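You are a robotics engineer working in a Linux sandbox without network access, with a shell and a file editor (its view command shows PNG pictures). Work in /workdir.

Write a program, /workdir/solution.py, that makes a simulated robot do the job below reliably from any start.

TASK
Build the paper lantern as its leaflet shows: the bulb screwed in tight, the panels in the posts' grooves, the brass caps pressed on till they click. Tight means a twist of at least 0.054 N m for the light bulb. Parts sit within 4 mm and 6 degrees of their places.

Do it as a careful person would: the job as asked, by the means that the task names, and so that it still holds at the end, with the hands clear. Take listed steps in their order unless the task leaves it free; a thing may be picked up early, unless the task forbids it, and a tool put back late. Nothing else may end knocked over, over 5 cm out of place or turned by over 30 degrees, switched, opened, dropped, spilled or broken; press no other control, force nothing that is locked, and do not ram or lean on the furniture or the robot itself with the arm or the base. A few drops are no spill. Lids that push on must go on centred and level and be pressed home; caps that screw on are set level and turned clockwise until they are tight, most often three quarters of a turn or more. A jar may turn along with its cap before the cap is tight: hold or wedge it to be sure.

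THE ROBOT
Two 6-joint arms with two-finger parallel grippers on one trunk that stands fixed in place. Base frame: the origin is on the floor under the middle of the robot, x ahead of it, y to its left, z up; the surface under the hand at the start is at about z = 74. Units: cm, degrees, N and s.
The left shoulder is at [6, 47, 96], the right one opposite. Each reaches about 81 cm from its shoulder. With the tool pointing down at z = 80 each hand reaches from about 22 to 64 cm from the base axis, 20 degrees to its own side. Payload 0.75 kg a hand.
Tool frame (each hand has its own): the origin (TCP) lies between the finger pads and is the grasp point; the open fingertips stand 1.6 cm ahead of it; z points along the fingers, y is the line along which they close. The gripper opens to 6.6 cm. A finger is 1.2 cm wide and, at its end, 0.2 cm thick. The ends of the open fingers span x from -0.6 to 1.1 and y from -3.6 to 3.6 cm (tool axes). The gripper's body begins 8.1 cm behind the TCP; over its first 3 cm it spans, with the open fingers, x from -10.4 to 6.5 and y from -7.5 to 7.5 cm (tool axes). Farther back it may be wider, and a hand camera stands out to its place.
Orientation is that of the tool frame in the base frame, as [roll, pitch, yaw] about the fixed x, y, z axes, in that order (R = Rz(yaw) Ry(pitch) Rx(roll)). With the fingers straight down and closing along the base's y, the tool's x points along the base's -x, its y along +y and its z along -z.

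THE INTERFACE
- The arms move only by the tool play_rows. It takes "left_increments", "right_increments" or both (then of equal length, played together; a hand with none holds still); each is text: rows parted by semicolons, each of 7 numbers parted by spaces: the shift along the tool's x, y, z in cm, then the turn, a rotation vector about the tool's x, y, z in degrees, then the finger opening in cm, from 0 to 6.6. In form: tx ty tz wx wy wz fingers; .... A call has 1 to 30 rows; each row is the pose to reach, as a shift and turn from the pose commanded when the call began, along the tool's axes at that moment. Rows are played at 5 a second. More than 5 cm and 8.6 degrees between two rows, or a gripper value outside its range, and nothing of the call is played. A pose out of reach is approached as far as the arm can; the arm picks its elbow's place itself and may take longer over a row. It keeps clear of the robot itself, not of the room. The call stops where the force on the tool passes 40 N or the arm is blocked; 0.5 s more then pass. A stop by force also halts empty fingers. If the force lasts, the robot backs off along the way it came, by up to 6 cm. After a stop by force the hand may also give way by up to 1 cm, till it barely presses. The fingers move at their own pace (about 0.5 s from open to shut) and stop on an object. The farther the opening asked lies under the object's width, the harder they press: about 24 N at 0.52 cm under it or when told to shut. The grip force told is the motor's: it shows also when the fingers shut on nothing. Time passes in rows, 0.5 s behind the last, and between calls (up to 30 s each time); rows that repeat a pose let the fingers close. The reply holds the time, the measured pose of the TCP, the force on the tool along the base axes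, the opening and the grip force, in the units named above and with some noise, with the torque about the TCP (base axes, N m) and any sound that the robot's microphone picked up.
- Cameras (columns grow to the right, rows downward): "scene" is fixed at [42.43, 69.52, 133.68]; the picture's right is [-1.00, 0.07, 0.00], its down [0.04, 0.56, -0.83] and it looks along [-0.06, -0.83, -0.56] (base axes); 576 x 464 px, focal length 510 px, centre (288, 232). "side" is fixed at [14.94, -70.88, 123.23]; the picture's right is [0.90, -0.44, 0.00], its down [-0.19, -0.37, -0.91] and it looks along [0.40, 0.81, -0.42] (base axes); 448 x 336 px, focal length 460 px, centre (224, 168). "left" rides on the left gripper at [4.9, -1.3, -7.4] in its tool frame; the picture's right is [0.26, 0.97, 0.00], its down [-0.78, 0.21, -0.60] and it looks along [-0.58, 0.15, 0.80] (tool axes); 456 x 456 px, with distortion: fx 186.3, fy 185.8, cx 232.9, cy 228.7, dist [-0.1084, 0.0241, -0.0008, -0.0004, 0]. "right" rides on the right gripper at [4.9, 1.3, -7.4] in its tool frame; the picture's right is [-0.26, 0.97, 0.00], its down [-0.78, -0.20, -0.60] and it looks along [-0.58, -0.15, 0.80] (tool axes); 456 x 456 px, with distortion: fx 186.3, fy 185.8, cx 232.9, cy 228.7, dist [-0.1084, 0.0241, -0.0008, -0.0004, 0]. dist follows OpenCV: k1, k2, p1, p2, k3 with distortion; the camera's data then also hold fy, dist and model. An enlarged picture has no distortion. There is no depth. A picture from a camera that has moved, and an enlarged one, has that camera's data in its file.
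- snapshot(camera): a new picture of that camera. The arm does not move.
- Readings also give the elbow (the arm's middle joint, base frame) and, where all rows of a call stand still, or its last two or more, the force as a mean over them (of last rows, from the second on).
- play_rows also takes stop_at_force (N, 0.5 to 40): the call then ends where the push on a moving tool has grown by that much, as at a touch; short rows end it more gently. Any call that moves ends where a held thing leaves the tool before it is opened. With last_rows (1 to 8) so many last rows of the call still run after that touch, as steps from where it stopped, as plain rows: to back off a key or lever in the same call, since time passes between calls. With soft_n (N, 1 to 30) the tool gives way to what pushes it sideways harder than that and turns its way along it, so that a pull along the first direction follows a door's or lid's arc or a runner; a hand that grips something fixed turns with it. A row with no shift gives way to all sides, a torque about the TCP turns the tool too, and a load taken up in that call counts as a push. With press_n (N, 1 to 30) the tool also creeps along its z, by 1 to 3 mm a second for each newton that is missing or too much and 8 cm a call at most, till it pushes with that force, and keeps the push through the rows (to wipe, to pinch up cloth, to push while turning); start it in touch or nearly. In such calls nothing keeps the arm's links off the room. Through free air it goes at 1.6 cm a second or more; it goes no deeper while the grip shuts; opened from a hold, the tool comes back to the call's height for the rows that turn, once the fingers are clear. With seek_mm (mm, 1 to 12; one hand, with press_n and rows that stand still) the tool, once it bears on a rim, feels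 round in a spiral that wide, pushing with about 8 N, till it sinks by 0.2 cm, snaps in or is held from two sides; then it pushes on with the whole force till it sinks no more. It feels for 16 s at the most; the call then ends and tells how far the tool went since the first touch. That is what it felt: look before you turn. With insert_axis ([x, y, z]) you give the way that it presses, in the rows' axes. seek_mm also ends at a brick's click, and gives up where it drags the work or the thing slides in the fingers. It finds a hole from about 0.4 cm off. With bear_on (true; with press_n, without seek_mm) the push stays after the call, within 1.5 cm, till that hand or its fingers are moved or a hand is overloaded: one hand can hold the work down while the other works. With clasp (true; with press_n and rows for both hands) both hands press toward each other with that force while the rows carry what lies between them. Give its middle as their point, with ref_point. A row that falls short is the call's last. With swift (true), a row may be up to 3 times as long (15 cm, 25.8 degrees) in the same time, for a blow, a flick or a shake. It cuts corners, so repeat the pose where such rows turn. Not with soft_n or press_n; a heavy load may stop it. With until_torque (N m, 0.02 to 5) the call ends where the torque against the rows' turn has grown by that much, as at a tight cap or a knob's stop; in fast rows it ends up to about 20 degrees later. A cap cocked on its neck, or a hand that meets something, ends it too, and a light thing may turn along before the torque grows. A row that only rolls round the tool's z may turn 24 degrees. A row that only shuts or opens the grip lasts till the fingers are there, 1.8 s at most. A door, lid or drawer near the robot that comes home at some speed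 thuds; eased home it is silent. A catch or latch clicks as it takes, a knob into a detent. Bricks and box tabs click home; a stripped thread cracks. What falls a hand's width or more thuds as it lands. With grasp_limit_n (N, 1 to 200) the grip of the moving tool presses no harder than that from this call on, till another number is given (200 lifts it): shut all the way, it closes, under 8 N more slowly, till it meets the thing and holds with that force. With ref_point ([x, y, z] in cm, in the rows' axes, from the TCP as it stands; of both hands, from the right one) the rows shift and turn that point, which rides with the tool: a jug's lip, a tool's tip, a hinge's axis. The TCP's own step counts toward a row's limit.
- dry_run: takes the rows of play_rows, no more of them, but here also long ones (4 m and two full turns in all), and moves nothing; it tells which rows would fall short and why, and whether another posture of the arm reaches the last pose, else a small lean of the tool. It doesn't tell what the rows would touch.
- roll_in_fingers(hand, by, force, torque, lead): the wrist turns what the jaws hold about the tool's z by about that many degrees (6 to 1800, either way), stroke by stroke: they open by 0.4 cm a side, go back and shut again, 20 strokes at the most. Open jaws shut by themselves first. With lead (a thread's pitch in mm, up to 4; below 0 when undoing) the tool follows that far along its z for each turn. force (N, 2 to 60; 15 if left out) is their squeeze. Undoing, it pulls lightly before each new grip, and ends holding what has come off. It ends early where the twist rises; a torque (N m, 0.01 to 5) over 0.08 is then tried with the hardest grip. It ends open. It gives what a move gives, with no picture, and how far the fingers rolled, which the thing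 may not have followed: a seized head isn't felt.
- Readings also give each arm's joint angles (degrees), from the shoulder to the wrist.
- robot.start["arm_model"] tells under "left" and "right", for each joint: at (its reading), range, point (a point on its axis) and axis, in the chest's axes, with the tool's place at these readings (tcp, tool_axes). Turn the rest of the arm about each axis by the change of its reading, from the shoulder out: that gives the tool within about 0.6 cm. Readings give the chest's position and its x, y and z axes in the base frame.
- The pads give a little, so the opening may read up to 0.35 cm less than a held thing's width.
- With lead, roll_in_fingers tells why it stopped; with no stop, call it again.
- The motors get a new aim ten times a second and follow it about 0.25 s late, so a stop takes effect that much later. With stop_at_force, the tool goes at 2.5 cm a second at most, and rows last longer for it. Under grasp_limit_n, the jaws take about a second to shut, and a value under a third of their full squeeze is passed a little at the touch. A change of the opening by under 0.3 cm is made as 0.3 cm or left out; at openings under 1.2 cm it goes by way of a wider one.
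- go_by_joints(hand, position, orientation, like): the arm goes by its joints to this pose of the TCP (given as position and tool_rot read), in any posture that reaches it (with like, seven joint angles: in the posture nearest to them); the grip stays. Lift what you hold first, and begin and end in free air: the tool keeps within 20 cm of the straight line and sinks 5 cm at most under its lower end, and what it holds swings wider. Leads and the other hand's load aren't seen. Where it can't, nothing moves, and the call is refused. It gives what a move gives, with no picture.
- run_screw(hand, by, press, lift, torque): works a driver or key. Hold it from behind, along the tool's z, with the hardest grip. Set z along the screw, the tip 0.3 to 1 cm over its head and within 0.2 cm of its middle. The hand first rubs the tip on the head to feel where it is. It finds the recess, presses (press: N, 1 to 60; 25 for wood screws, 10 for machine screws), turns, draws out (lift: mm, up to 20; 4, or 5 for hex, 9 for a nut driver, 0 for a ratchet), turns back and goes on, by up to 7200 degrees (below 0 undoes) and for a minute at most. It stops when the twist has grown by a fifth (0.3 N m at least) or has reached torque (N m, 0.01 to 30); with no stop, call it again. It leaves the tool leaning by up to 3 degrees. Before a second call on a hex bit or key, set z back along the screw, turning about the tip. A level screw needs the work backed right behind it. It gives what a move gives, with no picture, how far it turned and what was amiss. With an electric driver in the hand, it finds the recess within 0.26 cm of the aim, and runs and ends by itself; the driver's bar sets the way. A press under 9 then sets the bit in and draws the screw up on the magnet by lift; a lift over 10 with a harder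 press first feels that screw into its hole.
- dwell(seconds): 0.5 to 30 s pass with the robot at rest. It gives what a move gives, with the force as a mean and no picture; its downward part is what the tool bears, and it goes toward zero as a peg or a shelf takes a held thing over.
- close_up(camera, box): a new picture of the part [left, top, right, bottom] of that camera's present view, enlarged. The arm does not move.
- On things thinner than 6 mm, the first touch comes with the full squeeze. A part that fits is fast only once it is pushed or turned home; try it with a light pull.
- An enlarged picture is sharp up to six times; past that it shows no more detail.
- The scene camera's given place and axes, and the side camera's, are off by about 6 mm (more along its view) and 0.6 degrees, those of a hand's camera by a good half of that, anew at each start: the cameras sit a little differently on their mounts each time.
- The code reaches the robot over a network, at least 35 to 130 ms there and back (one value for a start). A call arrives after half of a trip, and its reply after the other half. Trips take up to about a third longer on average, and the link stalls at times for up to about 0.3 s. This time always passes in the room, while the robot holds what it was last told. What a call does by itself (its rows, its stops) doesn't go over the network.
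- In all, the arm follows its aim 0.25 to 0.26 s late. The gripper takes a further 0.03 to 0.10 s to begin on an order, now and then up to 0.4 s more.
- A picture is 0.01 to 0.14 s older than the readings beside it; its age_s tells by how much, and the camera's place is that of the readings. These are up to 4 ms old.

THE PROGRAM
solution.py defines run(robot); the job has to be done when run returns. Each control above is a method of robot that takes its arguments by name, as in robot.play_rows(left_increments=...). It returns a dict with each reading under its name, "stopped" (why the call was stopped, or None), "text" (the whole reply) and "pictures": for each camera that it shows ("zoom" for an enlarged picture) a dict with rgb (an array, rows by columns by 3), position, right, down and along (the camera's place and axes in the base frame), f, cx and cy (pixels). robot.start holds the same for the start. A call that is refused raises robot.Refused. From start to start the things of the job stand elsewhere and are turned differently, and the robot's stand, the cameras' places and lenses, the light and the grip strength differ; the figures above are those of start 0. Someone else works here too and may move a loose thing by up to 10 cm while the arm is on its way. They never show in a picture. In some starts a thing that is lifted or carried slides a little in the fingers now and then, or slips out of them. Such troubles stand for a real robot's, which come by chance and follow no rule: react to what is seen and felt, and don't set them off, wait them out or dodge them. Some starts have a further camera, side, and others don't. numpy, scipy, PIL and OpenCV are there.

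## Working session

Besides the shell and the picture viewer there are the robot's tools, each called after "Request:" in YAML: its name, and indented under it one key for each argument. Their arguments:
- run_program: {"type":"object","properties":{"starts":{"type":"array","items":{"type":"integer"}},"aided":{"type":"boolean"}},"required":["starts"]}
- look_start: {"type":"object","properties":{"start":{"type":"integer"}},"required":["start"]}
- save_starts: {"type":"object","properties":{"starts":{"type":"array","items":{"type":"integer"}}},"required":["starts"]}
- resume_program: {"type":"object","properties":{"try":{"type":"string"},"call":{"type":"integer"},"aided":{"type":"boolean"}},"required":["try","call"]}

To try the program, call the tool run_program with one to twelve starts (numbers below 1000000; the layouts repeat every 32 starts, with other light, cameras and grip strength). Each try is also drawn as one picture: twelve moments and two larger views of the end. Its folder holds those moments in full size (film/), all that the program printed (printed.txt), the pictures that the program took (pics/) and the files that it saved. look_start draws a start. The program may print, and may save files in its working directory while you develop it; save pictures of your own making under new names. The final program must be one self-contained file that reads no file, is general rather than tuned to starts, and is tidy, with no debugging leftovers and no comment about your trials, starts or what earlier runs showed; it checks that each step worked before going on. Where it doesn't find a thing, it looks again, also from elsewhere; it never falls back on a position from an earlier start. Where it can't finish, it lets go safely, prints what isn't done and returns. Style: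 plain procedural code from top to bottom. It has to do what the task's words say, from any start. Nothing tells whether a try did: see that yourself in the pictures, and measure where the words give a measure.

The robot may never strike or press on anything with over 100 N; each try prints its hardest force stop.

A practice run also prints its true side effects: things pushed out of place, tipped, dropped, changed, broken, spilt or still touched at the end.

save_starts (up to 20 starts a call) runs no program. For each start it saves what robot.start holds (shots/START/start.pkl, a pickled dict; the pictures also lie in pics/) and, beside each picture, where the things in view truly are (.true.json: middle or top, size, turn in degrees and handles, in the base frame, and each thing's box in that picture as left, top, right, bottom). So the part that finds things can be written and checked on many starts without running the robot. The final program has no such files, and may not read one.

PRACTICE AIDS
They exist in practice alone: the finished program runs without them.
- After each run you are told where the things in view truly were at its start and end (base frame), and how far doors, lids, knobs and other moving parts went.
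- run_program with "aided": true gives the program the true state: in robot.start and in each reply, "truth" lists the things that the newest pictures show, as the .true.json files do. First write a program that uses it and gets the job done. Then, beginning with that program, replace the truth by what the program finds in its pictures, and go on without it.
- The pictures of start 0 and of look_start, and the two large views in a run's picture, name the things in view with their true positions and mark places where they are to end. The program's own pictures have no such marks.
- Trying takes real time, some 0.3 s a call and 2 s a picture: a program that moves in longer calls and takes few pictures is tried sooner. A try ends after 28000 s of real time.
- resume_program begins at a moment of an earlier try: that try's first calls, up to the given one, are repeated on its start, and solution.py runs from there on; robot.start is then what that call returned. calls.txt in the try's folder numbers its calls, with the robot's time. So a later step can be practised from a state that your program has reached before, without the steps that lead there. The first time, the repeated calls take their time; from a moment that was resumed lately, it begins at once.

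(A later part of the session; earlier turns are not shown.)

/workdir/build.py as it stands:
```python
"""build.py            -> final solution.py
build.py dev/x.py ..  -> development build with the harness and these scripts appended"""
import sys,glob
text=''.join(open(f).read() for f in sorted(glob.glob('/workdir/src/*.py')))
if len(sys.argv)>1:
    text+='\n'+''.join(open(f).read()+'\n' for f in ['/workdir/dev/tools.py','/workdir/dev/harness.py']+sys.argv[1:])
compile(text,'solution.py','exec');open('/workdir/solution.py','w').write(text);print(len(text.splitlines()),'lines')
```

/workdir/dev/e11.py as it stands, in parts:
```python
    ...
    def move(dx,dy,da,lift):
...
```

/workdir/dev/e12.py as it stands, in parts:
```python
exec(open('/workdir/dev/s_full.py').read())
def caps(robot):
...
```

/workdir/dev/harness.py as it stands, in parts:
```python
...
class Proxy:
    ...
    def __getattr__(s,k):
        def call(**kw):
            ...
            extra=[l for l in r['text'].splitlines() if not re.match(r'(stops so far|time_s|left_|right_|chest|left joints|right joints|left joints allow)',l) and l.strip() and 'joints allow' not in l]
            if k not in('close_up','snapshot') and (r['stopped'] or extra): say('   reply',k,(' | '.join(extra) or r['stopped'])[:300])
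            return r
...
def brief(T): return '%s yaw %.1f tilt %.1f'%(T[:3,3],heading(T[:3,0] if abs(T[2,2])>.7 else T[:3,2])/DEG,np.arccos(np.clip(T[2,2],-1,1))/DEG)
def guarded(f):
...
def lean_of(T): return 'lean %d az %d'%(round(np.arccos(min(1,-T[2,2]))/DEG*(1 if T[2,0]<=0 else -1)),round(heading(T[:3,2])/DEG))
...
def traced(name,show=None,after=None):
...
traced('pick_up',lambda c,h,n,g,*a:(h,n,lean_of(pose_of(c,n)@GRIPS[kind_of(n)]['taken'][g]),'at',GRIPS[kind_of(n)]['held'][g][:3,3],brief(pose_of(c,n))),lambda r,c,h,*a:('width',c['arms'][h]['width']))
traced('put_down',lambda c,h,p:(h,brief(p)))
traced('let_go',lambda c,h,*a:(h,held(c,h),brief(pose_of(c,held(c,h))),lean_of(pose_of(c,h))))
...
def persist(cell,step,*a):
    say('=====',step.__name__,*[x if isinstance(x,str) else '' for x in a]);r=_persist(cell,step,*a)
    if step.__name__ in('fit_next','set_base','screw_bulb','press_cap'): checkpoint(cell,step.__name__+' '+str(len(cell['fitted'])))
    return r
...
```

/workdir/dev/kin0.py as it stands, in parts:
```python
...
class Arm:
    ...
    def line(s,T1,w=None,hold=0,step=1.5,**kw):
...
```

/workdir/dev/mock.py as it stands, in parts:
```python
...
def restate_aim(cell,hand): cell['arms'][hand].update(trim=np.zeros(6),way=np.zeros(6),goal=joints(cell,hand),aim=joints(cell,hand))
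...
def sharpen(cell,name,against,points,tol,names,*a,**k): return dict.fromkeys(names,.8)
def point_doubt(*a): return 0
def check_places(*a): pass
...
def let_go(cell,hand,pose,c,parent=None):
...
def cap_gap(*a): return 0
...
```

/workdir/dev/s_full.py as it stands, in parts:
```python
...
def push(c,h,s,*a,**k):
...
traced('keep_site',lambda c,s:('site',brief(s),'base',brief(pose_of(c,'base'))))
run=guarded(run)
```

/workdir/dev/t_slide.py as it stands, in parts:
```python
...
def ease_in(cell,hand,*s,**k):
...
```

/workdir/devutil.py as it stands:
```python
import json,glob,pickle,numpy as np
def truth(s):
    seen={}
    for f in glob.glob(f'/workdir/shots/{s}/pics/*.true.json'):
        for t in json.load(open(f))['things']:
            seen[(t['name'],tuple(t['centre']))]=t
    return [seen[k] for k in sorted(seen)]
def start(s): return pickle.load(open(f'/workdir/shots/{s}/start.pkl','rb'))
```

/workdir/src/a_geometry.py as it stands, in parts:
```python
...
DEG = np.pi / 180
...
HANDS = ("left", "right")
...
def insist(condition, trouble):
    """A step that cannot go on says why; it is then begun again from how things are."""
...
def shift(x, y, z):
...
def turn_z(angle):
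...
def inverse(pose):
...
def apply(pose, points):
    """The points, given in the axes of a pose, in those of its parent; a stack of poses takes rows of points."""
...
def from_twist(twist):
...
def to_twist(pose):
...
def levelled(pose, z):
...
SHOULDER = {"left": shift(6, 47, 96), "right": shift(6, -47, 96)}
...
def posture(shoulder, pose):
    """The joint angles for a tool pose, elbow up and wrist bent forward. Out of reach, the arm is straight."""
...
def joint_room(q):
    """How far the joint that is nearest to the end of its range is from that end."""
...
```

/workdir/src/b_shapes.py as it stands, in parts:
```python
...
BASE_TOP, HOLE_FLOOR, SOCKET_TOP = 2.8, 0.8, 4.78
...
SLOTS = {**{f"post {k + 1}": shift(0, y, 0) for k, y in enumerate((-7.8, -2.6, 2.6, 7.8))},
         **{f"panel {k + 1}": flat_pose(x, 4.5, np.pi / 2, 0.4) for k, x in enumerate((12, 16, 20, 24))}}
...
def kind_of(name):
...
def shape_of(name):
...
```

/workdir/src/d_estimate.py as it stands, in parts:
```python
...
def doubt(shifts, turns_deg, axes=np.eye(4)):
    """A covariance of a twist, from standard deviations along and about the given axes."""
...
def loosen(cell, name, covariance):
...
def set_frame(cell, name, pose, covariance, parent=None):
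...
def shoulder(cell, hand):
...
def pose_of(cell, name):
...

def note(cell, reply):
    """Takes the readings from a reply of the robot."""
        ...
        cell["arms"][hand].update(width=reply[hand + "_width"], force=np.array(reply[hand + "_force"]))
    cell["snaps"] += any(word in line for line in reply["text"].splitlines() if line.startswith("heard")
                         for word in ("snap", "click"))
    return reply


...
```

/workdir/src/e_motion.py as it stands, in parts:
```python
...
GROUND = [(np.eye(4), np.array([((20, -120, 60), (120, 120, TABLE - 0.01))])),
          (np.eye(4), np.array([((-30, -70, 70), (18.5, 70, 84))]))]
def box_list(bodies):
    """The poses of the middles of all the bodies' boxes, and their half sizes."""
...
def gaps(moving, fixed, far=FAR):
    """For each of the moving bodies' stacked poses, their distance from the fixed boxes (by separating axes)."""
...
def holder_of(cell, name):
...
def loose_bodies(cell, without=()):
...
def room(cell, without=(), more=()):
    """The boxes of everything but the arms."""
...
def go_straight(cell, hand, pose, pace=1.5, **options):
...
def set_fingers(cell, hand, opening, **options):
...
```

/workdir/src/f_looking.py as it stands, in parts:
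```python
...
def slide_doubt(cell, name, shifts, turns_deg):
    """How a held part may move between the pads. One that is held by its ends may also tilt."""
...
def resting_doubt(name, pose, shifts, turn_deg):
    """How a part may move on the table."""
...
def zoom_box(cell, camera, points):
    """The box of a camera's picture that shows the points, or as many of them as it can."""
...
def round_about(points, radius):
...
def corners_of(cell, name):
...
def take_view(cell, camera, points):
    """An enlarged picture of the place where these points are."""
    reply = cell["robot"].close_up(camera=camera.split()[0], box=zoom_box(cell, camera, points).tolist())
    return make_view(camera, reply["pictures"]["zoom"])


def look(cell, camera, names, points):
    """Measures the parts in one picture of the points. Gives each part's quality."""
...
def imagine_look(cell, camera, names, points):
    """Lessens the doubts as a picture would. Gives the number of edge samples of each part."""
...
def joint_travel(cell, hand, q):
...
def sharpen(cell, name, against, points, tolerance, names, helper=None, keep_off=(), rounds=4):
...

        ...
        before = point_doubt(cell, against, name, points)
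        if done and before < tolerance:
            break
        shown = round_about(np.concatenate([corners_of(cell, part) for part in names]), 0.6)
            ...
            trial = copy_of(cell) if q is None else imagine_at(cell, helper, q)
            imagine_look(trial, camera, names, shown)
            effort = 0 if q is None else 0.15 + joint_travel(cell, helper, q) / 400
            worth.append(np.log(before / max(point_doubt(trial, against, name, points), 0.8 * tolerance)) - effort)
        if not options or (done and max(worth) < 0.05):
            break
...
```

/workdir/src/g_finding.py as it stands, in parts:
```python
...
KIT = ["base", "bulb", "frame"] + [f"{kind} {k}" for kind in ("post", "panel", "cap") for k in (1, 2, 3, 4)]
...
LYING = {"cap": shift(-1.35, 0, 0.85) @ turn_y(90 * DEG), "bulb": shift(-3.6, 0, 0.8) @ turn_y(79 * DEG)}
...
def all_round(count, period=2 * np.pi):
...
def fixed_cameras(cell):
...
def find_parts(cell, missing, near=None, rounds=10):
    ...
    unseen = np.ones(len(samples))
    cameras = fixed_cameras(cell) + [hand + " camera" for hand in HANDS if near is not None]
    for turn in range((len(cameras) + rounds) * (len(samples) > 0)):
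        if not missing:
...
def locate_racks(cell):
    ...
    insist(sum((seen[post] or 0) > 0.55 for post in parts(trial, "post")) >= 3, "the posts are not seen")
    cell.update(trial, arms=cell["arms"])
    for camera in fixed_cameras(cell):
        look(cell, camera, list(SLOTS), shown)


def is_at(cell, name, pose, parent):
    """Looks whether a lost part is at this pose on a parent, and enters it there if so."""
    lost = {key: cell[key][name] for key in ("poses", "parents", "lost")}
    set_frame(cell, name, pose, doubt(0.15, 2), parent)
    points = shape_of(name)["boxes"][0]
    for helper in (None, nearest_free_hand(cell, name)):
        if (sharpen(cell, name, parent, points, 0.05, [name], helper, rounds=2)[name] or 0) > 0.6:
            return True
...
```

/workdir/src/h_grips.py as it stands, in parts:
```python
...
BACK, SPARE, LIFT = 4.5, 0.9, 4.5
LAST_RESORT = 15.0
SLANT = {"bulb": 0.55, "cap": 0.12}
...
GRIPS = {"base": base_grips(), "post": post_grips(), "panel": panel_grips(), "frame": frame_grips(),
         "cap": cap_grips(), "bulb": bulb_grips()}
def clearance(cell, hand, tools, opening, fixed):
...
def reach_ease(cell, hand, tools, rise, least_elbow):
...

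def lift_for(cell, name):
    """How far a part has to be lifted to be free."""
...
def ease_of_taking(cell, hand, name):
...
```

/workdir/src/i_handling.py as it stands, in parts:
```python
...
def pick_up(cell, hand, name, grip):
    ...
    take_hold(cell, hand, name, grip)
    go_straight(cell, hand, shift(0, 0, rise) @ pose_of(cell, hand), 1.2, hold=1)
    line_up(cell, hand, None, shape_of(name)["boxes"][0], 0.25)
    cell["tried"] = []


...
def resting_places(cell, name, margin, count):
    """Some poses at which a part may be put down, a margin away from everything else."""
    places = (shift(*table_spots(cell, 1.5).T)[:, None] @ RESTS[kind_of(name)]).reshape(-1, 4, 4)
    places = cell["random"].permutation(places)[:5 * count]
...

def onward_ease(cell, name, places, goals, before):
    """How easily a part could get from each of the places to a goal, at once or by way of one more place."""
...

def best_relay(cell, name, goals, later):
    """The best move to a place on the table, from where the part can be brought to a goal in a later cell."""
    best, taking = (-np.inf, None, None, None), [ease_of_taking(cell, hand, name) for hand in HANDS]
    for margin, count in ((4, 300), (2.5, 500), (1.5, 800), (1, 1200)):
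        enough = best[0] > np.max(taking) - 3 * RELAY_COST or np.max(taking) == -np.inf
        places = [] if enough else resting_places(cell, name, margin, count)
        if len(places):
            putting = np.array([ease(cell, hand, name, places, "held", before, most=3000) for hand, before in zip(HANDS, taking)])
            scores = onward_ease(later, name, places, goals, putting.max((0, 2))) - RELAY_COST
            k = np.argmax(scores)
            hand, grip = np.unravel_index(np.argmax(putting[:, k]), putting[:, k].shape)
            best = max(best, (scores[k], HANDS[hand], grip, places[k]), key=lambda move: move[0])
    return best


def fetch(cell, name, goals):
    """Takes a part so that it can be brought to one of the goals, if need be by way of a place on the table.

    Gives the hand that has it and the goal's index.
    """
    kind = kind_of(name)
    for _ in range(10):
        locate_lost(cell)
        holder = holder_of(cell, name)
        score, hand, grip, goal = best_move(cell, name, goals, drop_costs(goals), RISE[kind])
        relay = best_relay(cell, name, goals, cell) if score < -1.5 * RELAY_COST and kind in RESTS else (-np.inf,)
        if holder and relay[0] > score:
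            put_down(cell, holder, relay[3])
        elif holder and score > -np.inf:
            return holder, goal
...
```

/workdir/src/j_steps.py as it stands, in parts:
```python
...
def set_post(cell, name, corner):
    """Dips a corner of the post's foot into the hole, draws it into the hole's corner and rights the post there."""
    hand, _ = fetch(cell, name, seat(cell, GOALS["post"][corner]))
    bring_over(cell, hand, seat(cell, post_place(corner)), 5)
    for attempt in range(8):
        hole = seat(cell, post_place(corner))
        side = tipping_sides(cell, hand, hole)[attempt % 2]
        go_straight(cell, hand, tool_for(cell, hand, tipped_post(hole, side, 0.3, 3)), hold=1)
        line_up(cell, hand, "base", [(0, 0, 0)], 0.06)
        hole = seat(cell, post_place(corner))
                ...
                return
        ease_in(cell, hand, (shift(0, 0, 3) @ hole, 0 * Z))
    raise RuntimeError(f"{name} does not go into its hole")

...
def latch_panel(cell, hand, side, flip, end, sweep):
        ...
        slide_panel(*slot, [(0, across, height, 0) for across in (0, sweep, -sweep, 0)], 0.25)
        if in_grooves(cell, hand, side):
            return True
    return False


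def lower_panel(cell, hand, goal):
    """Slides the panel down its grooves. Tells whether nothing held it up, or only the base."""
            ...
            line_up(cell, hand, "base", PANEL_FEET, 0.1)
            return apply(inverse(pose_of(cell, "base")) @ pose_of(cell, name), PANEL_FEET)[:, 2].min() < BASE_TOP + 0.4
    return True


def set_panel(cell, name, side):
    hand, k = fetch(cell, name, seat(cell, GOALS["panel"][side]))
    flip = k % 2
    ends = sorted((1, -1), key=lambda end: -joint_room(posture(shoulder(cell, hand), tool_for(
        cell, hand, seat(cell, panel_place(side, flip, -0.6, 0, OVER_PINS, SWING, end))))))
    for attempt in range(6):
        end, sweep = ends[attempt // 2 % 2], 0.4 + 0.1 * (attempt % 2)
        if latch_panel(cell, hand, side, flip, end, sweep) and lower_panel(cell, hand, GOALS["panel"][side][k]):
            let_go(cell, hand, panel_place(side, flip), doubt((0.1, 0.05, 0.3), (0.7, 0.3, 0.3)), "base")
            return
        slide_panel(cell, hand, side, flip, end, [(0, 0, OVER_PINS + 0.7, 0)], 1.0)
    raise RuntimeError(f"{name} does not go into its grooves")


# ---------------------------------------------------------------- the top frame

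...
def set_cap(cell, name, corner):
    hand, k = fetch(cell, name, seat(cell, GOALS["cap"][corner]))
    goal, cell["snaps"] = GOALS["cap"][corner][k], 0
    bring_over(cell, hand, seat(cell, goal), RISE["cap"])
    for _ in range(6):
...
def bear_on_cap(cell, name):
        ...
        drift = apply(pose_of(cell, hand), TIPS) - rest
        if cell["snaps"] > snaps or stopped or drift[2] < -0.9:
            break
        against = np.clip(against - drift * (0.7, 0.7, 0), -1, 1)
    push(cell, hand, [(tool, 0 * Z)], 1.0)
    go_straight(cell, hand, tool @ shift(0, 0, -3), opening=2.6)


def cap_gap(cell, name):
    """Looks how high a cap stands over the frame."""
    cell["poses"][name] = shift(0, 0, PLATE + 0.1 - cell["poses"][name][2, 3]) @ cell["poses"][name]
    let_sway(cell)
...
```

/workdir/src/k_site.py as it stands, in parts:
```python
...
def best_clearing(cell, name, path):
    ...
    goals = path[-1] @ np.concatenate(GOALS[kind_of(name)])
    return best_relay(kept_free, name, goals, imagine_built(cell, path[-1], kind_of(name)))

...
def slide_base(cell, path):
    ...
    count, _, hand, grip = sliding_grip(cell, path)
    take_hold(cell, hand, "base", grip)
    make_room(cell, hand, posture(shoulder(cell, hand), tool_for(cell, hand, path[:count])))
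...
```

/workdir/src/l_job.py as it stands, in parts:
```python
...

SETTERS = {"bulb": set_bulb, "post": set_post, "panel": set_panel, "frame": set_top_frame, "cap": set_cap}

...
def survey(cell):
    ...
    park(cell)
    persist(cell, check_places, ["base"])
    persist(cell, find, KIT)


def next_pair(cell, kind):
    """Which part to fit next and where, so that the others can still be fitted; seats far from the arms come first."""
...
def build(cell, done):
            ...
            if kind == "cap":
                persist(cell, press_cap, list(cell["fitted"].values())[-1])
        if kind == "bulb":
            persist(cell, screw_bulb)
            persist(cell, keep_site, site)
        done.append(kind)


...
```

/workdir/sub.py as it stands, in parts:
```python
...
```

```bash
cd /workdir; cp -r src /tmp/src_032; cat > /tmp/ed21.py <<'EOF'
from sub import *
# 1. a broader search for room
setfn('h_','ease','''
def passing_room(cell, hand, name, tools, widths, rise, most):
    """The least room that an arm has as it comes to and leaves each of the first so many different tool poses."""
    keys = (tools.reshape(-1, 16) @ np.sqrt(np.arange(2, 18)) + widths).round(4)
    _, first, same_as = np.unique(keys, return_index=True, return_inverse=True)
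    fixed, free = room(cell, [name]), np.full(len(first), -1.0)
    free[np.argsort(first)[:most]] = 1.5
    for up, back in ((0, 0), (0, 0.5), (0, 1), (0.33, 0), (0.66, 0), (1, 0)):
        left = first[free > -0.3]
        if len(left):
            passing = shift(0, 0, up * rise) @ tools[left] @ shift(0, 0, -back * BACK)
            here = clearance(cell, hand, passing, widths[left] + SPARE * (up == 0), fixed)
            free[same_as[left]] = np.minimum(free[same_as[left]], here)
    return free[same_as]


def ease(cell, hand, name, places, state, before, rise=LIFT, most=1200):
    """For each place of a part and each grip, how easily a hand comes and goes there, added to an ease before.

    Only the most promising at each place are tried for room; with most = 0, what stands in the way is disregarded.
    """
    grips, widths = GRIPS[kind_of(name)][state], GRIPS[kind_of(name)]["width"]
    if holder_of(cell, name):
        grips, widths = inverse(cell["poses"][name])[None], np.array([cell["arms"][hand]["width"]])
    result = np.zeros((len(places), len(grips))) + before
    slant, down = np.abs(places[:, 2, :3] @ grips[:, :3, 1].T), places[:, 2, :3] @ grips[:, :3, 2].T < -0.2
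    level = slant < (0.6 if len(grips) == 1 else SLANT.get(kind_of(name), 0.12))
    place, grip = np.nonzero(np.isfinite(result) & down & level)
    tools = places[place] @ grips[grip]
    reach = reach_ease(cell, hand, tools, rise, 25 * DEG if state == "taken" else 35 * DEG)
    score = result[place, grip] + reach - (slant[place, grip] / 0.25) ** 2
    best = np.lexsort((-score, place))
    best = best[np.isfinite(score[best])]
    rank = np.arange(len(best)) - np.searchsorted(place[best], place[best])
    best = best[np.argsort(2 * np.log1p(rank) - score[best])]
    free = passing_room(cell, hand, name, tools[best], widths[grip[best]], rise, most) if most else np.full(len(best), 1.5)
    best, free = best[free > -0.3], free[free > -0.3]
    result[:] = -np.inf
    result[place[best], grip[best]] = score[best] - (np.maximum(1.2 - free, 0) / 0.6) ** 2 - LAST_RESORT * (free < 0.1)
    return result
''')
sub('h_','''def lift_for(cell, name):''','''def as_if_loose(cell, name):
    return dict(cell, parents={**cell["parents"], name: None})


def lift_for(cell, name):''')

# 2. relays
setfn('i_','onward_ease','''
def onward_ease(cell, name, places, goals, worth, rise):
    """For each of the places, how easily a part gets from there to one of the goals, each of which has a worth."""
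    loose, results = as_if_loose(cell, name), []
    for hand in HANDS:
        at_goal = ease(loose, hand, name, goals, "held", worth[:, None] - GRIPS[kind_of(name)]["cost"], rise, 2000).max(0)
        results.append(ease(loose, hand, name, places, "taken", at_goal, most=3000).max(1))
    return np.max(results, 0) - RELAY_COST
''')
setfn('i_','best_relay','''
def best_relay(cell, name, goals, later):
    """The best move to a place on the table, from where the part gets to a goal in a later cell, by further places or not."""
    best, taking = (-np.inf, None, None, None), [ease_of_taking(cell, hand, name) for hand in HANDS]
    for margin, count, further in ((4, 300, 0), (2.5, 500, 0), (1.5, 800, 1), (1, 1200, 2)):
        enough = best[0] > np.max(taking) - (3 + further) * RELAY_COST or np.max(taking) == -np.inf
        places = [] if enough else resting_places(cell, name, margin, count)
        if len(places):
            putting = np.array([ease(cell, hand, name, places, "held", before, most=2000) for hand, before in zip(HANDS, taking)])
            worth = onward_ease(later, name, places, goals, np.zeros(len(goals)), RISE[kind_of(name)])
            for _ in range(further):
                worth = np.maximum(worth, onward_ease(later, name, places, places, worth - RELAY_COST, LIFT))
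            scores = putting + worth[:, None]
            hand, k, grip = np.unravel_index(np.argmax(scores), scores.shape)
            best = max(best, (scores[hand, k, grip], HANDS[hand], grip, places[k]), key=lambda move: move[0])
    return best


def best_regrip(cell, name, goals):
    """The best place on the table to stand a held post or panel on, and the grip near the present one to change to."""
    hand, grips, loose = holder_of(cell, name), GRIPS[kind_of(name)], as_if_loose(cell, name)
    change, places = cell["poses"][name] @ grips["taken"], resting_places(cell, name, 2.5, 400)
    near = (np.linalg.norm(change[:, :3, 3], axis=1) < 2.5) & (change[:, 1, 1] > 0.9)
    before = np.where(near, -grips["cost"], -np.inf) - drop_costs(goals)[:, None]
    at_goal = ease(loose, hand, name, goals, "held", before, RISE[kind_of(name)]).max(0)
    scores = ease(loose, hand, name, places, "taken", ease(cell, hand, name, places, "held", 0) + at_goal)
    k, grip = np.unravel_index(np.argmax(scores), scores.shape)
    return scores[k, grip] - 2 * RELAY_COST, hand, grip, places[k]
''')
sub('i_','''@ RESTS[kind_of(name)]).reshape''','''@ RESTS.get(kind_of(name), turn_z(all_round(12)))).reshape''')
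sub('i_','''        relay = best_relay(cell, name, goals, cell) if score < -1.5 * RELAY_COST and kind in RESTS else (-np.inf,)
        if holder and relay[0] > score:
            put_down(cell, holder, relay[3])
''','''        relay = (-np.inf,)
        if kind in RESTS and score < -1.5 * RELAY_COST:
            relay = best_relay(cell, name, goals, cell)
        elif holder and score < -LAST_RESORT:
            relay = best_regrip(cell, name, goals)
        if holder and relay[0] > score and kind in RESTS:
            put_down(cell, holder, relay[3])
        elif holder and relay[0] > score:
            regrip(cell, holder, *relay[2:])
''')
setfn('i_','take_hold','''
def shut_on(cell, hand, name, grip):
    """Shuts the fingers on the part between them, which is then taken to move with the hand."""
    holding = GRIPS[kind_of(name)]
    taken, held = holding["taken"][grip], holding["held"][grip]
    tool = pose_of(cell, name) @ taken
    set_fingers(cell, hand, 0, grasp_limit_n=holding["squeeze"])
    miss = to_twist(inverse(pose_of(cell, hand)) @ tool) * (1, 0, 1, 0, 1, 0)
    if cell["parents"][name] in (None, "racks"):
        cell["rested"][name] = cell["poses"][name], cell["parents"][name]
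    set_frame(cell, name, from_twist(miss) @ inverse(held), doubt(0.01, 0.1), hand)
    loosen(cell, name, slide_doubt(cell, name, 0.15, 2))
    if kind_of(name) in LYING:
        askew = max(abs(held[2, 1]), abs(taken[2, 1] - held[2, 1]))
        loosen(cell, name, doubt(0.03, (2, 2, 4 + 30 * askew * (askew < 0.7)), held))
    cell["arms"][hand].update(holds=name, lift=WEIGHT.get(name, 0))


def take_hold(cell, hand, name, grip):
    taken, width = (GRIPS[kind_of(name)][key][grip] for key in ("taken", "width"))
    cell["tried"] = cell["tried"][-3:] + [(hand, pose_of(cell, name) @ taken)]
    reach_for(cell, hand, name, taken, width)
    shut_on(cell, hand, name, grip)


def lift(cell, hand, rise):
    """Lifts what the hand has taken, and looks how it sits in the fingers."""
    go_straight(cell, hand, shift(0, 0, rise) @ pose_of(cell, hand), 1.2, hold=1)
    line_up(cell, hand, None, shape_of(cell["arms"][hand]["holds"])["boxes"][0], 0.25)
''')
sub('i_','''    go_straight(cell, hand, shift(0, 0, rise) @ pose_of(cell, hand), 1.2, hold=1)
    line_up(cell, hand, None, shape_of(name)["boxes"][0], 0.25)
    cell["tried"] = []
''','''    lift(cell, hand, rise)
    cell["tried"] = []
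''')
setfn('i_','put_down','''
def lower_onto(cell, hand, place):
    """Brings the held part down on a free place."""
    name = cell["arms"][hand]["holds"]
    check_places(cell, [other for other in on_table(cell) if np.linalg.norm((pose_of(cell, other) - place)[:2, 3])
                        < 11 + sum(np.abs(shape_of(part)["boxes"][..., :2]).max() for part in (name, other))])
    others = box_list(GROUND[1:] + loose_bodies(cell, ["racks"] * (kind_of(name) not in RESTS)))
    insist(gaps([(place[None], shape_of(name)["boxes"])], others)[0] > 0, f"the place for {name} is taken")
    bring_over(cell, hand, place)
    line_up(cell, hand, None, [(0, 0, 0)], 0.2)
    hover(cell, hand, shift(0, 0, 1.2) @ place, 0.3)
    ease_in(cell, hand, (place, -(1 + cell["arms"][hand]["lift"]) * Z))


def put_down(cell, hand, place):
    name = cell["arms"][hand]["holds"]
    lower_onto(cell, hand, place)
    let_go(cell, hand, place, resting_doubt(name, place, 0.4, 6))
    sharpen(cell, name, hand, [(0, 0, 0)], 0.15, [name], rounds=2)


def regrip(cell, hand, grip, place):
    """Stands the held part on the table and shifts the fingers on it, opened so little that it cannot fall."""
    arm = cell["arms"][hand]
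    name = arm["holds"]
    lower_onto(cell, hand, place)
    upright = levelled(pose_of(cell, name), place[2, 3])
    upright[:2, 3] += (pose_of(cell, hand)[:2, 3] - upright[:2, 3]) @ np.outer(*[pose_of(cell, hand)[:2, 1]] * 2)
    arm["holds"] = None
    set_frame(cell, name, upright, resting_doubt(name, upright, 0.2, 2))
    set_fingers(cell, hand, arm["width"] + 0.8)
    go_straight(cell, hand, upright @ GRIPS[kind_of(name)]["taken"][grip], 0.8)
    shut_on(cell, hand, name, grip)
    lift(cell, hand, LIFT)
''')

# 3. which cap goes where
setfn('l_','next_pair','''
def relay_guess(cell, names, goals):
    """For each part and seat, a guess at the ease by way of the table. It is harder where the hand has to change."""
    loose, kind = as_if_loose(cell, names[0]), kind_of(names[0])
    taking = np.array([[ease_of_taking(cell, hand, name).max() for hand in HANDS] for name in names])
    setting = np.array([[ease(loose, hand, names[0], places, "held", -GRIPS[kind]["cost"], RISE[kind]).max() for hand in HANDS]
                        for places in goals])
    return (taking[:, None, :, None] + setting[:, None] - RELAY_COST * (5 - 3 * np.eye(2))).max((2, 3))


def next_pair(cell, kind):
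    """Which part to fit next and where, so that the others can still be fitted; seats far from the arms come first."""
    names = [name for name in KIT if kind_of(name) == kind and name not in cell["fitted"].values()]
    seats = [k for k in range(len(GOALS[kind])) if (kind, k) not in cell["fitted"]]
    for name in names:
        if cell["parents"][name] not in (None, "racks"):
            return name, cell["bound for"]
    goals = [seat(cell, GOALS[kind][k]) for k in seats]
    moves = [[best_move(cell, name, places, drop_costs(places), RISE[kind]) for places in goals] for name in names]
    eases = np.array([[max(move[0], -50) for move in row] for row in moves])
    if kind in RESTS and len(seats) > 1:
        eases = np.maximum(eases, relay_guess(cell, names, goals))
    order = max(itertools.permutations(range(len(seats))), key=lambda order: eases[range(len(names)), order].sum())
    n, k = max(enumerate(order), key=lambda pair: eases[pair] / 3 + (kind == "post") * np.linalg.norm(
        goals[pair[1]][0, :2, 3] - SHOULDER[moves[pair[0]][pair[1]][1]][:2, 3]))
    cell["bound for"] = seats[k]
    return names[n], seats[k]
''')

# 4. a look that shows the part
sub('f_','''        if done and before < tolerance:
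''','''        if qualities[name] is not None and before < tolerance:
''')
sub('f_','''            imagine_look(trial, camera, names, shown)
            effort = 0 if q is None else 0.15 + joint_travel(cell, helper, q) / 400
            worth.append(np.log(before / max(point_doubt(trial, against, name, points), 0.8 * tolerance)) - effort)
''','''            count = imagine_look(trial, camera, names, shown)[names.index(name)]
            gain = np.log(max(before, 0.8 * tolerance) / max(point_doubt(trial, against, name, points), 0.8 * tolerance))
            effort = 0 if q is None else 0.15 + joint_travel(cell, helper, q) / 400
            worth.append(gain + 0.4 * min(count / 150, 1) * (count >= 30 and qualities[name] is None) - effort)
''')

# 5. the nearest camera seeks first
sub('g_','''    cameras = fixed_cameras(cell) + [hand + " camera" for hand in HANDS if near is not None]
''','''    cameras = fixed_cameras(cell) if near is None else sorted(cell["lenses"], key=lambda camera: np.linalg.norm(
        pose_of(cell, camera)[:3, 3] - near) / cell["lenses"][camera]["focal"][0])
''')

# 6. fixed cameras
sub('g_','''    cell.update(trial, arms=cell["arms"])
    for camera in fixed_cameras(cell):
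        look(cell, camera, list(SLOTS), shown)
''','''    cell.update(trial, arms=cell["arms"])


def check_cameras(cell):
    """Learns where the fixed cameras really are. One that does not show the base as expected is given up."""
    racks = round_about(np.concatenate([corners_of(cell, name) for name in SLOTS]), 1)
    for camera in fixed_cameras(cell):
        if look(cell, camera, ["base"], round_about(corners_of(cell, "base"), 2.5))["base"]:
            look(cell, camera, list(SLOTS), racks)
        elif point_doubt(cell, camera, "base", [(0, 0, 0)]) > 0.5 and len(fixed_cameras(cell)) > 1:
            del cell["lenses"][camera]
''')
sub('l_','''    persist(cell, check_places, ["base"])
''','''    persist(cell, check_places, ["base"])
    check_cameras(cell)
''')

# 8. sounds
sub('d_','''def note(cell, reply):''','''def listen(cell, reply):
    """Counts the caps that have snapped on and not popped off again."""
    heard = " ".join(line for line in reply["text"].splitlines() if line.startswith("heard"))
    cell["snaps"] += heard.count("snap") + heard.count("click") - heard.count("pop")
    return reply


def note(cell, reply):''')
sub('d_','''    cell["snaps"] += any(word in line for line in reply["text"].splitlines() if line.startswith("heard")
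                         for word in ("snap", "click"))
    return reply
''','''    return listen(cell, reply)
''')
sub('f_','''    reply = cell["robot"].close_up(camera=camera.split()[0], box=zoom_box(cell, camera, points).tolist())
''','''    reply = listen(cell, cell["robot"].close_up(camera=camera.split()[0], box=zoom_box(cell, camera, points).tolist()))
''')
sub('j_','''    goal, cell["snaps"] = GOALS["cap"][corner][k], 0
''','''    goal = GOALS["cap"][corner][k]
''')
sub('j_','''        if cell["snaps"] > snaps or stopped or drift[2] < -0.9:
            break
        against = np.clip(against - drift * (0.7, 0.7, 0), -1, 1)
    push(cell, hand, [(tool, 0 * Z)], 1.0)
    go_straight(cell, hand, tool @ shift(0, 0, -3), opening=2.6)
''','''        if cell["snaps"] > snaps or stopped or drift[2] < -0.9:
            break
        against = np.clip(against - drift * (0.7, 0.7, 0), -1, 1)
    if drift[2] < -0.7:
        restate_aim(cell, hand)
    else:
        push(cell, hand, [(tool, 0 * Z)], 1.0)
    set_fingers(cell, hand, 2.6)
    go_straight(cell, hand, tool @ shift(0, 0, -3))
''')
setfn('j_','press_cap','''
def press_caps(cell):
    """Presses on the caps till as many have been heard to snap as have been set, and they are seen to be down.

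    A knock on the frame may pop off caps that were fast, so where snaps are missing any of them is doubtful.
    """
    caps = [name for (kind, _), name in cell["fitted"].items() if kind == "cap"]
    presses = dict.fromkeys(caps, 0)
    for attempt in range(4 + 3 * len(caps)):
        heard, name = cell["snaps"] >= len(caps), caps[-1]
        if attempt or heard:
            excess = {cap: cap_gap(cell, cap) - min(0.085 + 0.015 * count, 1 if heard else 0.09 * count - 0.1)
                      for cap, count in presses.items() if count or cap == name or not heard}
            name = max(excess, key=excess.get)
            if excess[name] < 0:
                cell["snaps"] = len(caps)
                return
        bear_on_cap(cell, name)
        presses[name] += 1
    raise RuntimeError("a cap has not clicked")
''')
sub('l_','''                persist(cell, press_cap, list(cell["fitted"].values())[-1])
        if kind == "bulb":
            persist(cell, screw_bulb)
            persist(cell, keep_site, site)
        done.append(kind)
''','''                persist(cell, press_caps)
        if kind == "bulb":
            persist(cell, screw_bulb)
            persist(cell, keep_site, site)
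        if kind == "frame":
            cell["snaps"] = 0
        if kind == "cap":
            park(cell)
            if cell["snaps"] < len(seats):
                persist(cell, press_caps)
        done.append(kind)
''')

# 9. each attempt at a post or a panel begins with a check of the grip
sub('j_','''    hand, _ = fetch(cell, name, seat(cell, GOALS["post"][corner]))
    bring_over(cell, hand, seat(cell, post_place(corner)), 5)
    for attempt in range(8):
        hole = seat(cell, post_place(corner))
''','''    for attempt in range(8):
        hand, _ = fetch(cell, name, seat(cell, GOALS["post"][corner]))
        hole = seat(cell, post_place(corner))
        bring_over(cell, hand, hole, 5)
''')
sub('j_','''        ease_in(cell, hand, (shift(0, 0, 3) @ hole, 0 * Z))
''','''        ease_in(cell, hand, (shift(0, 0, 3.5 + depth_at(cell, name, hole)) @ pose_of(cell, name), 0 * Z))
''')
sub('j_','''        if in_grooves(cell, hand, side):
            return True
    return False
''','''        if in_grooves(cell, hand, side):
            return True
        if pose_of(cell, cell["arms"][hand]["holds"])[2, 2] < np.cos(6 * DEG):
            break
    return False
''')
sub('j_','''def lower_panel(cell, hand, goal):''','''def height_over_base(cell, name):
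    return apply(inverse(pose_of(cell, "base")) @ pose_of(cell, name), PANEL_FEET)[:, 2].min() - BASE_TOP


def lower_panel(cell, hand, goal):''')
sub('j_','''            return apply(inverse(pose_of(cell, "base")) @ pose_of(cell, name), PANEL_FEET)[:, 2].min() < BASE_TOP + 0.4
''','''            return height_over_base(cell, name) < 0.4
''')
setfn('j_','set_panel','''
def set_panel(cell, name, side):
    for attempt in range(6):
        hand, k = fetch(cell, name, seat(cell, GOALS["panel"][side]))
        flip = k % 2
        ends = sorted((1, -1), key=lambda end: -joint_room(posture(shoulder(cell, hand), tool_for(
            cell, hand, seat(cell, panel_place(side, flip, -0.6, 0, OVER_PINS, SWING, end))))))
        end, sweep = ends[attempt // 2 % 2], 0.4 + 0.1 * (attempt % 2)
        if latch_panel(cell, hand, side, flip, end, sweep) and lower_panel(cell, hand, GOALS["panel"][side][k]):
            let_go(cell, hand, panel_place(side, flip), doubt((0.1, 0.05, 0.3), (0.7, 0.3, 0.3)), "base")
            return
        rise = OVER_PINS + 0.7 - height_over_base(cell, name)
        ease_in(cell, hand, (shift(0, 0, rise) @ pose_of(cell, name), 0 * Z), pace=1.0)
    raise RuntimeError(f"{name} does not go into its grooves")
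''')
sub('/workdir/dev/harness.py',"'screw_bulb','press_cap')","'screw_bulb','press_caps')")
sub('/workdir/dev/harness.py',"if k not in('close_up','snapshot') and (r['stopped'] or extra): say","if (k not in('close_up','snapshot') and (r['stopped'] or extra)) or 'heard' in r['text']: say")
sub('/workdir/dev/s_full.py',"run=guarded(run)","traced('regrip',lambda c,h,g,p:(h,brief(p),lean_of(p@inverse(c['poses'][held(c,h)])),'->',lean_of(p@GRIPS[kind_of(held(c,h))]['taken'][g])))\nrun=guarded(run)")
EOF
PYTHONPATH=/workdir python3 /tmp/ed21.py; grep -n "def levelled" -A6 src/*.py; grep -n "def copy_of" -A8 src/*.py; grep -n "def point_doubt" -A8 src/*.py; grep -n "def lose" -A10 src/*.py
```

```text
src/a_geometry.py:117:def levelled(pose, z):
src/a_geometry.py-118-    return flat_pose(pose[0, 3], pose[1, 3], heading(pose[:3, 0]), z)
src/a_geometry.py-119-
src/a_geometry.py-120-
src/a_geometry.py-121-def tool_turn(azimuth, lean):
src/a_geometry.py-122-    """Fingers down, their tips leaning toward the azimuth. A lean over zero has the hand camera on the low side."""
src/a_geometry.py-123-    return turn_z(azimuth) @ turn_y(np.pi - lean)
src/d_estimate.py:56:def copy_of(cell):
src/d_estimate.py-57-    """A cell that can be changed without changing this one."""
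src/d_estimate.py-58-    return dict(cell, doubt=cell["doubt"].copy(), arms={hand: dict(cell["arms"][hand]) for hand in HANDS},
src/d_estimate.py-59-                **{key: dict(cell[key]) for key in ("poses", "parents", "slots", "angles", "lost", "unread")})
src/d_estimate.py-60-
src/d_estimate.py-61-
src/d_estimate.py-62-def parts(cell, *kinds):
src/d_estimate.py-63-    return [name for name in cell["poses"] if kind_of(name) in (kinds or SHAPES)]
src/d_estimate.py-64-
src/d_estimate.py:103:def point_doubt(cell, seen_from, name, points):
src/d_estimate.py-104-    """The largest standard deviation of any of the points on one frame against another frame."""
src/d_estimate.py-105-    rows = relation(cell, seen_from, name)[1]
src/d_estimate.py-106-    spread = rows @ cell["doubt"] @ rows.T
src/d_estimate.py-107-    levers = [adjoint(shift(*-np.array(point, float)))[:3] for point in points]
src/d_estimate.py-108-    return np.sqrt(max(np.linalg.eigvalsh(lever @ spread @ lever.T)[-1] for lever in levers))
src/d_estimate.py-109-
src/d_estimate.py-110-
src/d_estimate.py-111-def absorb(cell, rows, spread, information, twist=np.zeros(6)):
src/d_estimate.py:47:def lose(cell, name):
src/d_estimate.py-48-    """Notes that a part has to be sought. One that has left a hand is put out of the way, under that spot."""
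src/d_estimate.py-49-    if cell["parents"][name] in HANDS:
src/d_estimate.py-50-        set_frame(cell, name, shift(*pose_of(cell, name)[:2, 3], TABLE * (name == "base")), doubt(1, 1))
src/d_estimate.py-51-    elif cell["parents"][name]:
src/d_estimate.py-52-        cell["rested"][name] = cell["poses"][name], cell["parents"][name]
src/d_estimate.py-53-    cell["lost"][name] = np.r_[pose_of(cell, name)[:2, 3], TABLE]
src/d_estimate.py-54-
src/d_estimate.py-55-
src/d_estimate.py-56-def copy_of(cell):
src/d_estimate.py-57-    """A cell that can be changed without changing this one."""
```

```bash
cd /workdir && ls && python3 build.py dev/s_full.py && wc -l src/* solution.py && python3 -m pyflakes solution.py 2>&1 | head
```

```text
__pycache__
build.py
dev
devutil.py
lg
mockall
mockshow
mont.py
pics
runs
shots
solution.py
src
start0
sub.py
vw
3029 lines
   179 src/a_geometry.py
   162 src/b_shapes.py
   231 src/c_edges.py
   188 src/d_estimate.py
   245 src/e_motion.py
   210 src/f_looking.py
   418 src/g_finding.py
   194 src/h_grips.py
   253 src/i_handling.py
   359 src/j_steps.py
   240 src/k_site.py
   157 src/l_job.py
  3029 solution.py
  5865 total
python3.13: No module named pyflakes
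```

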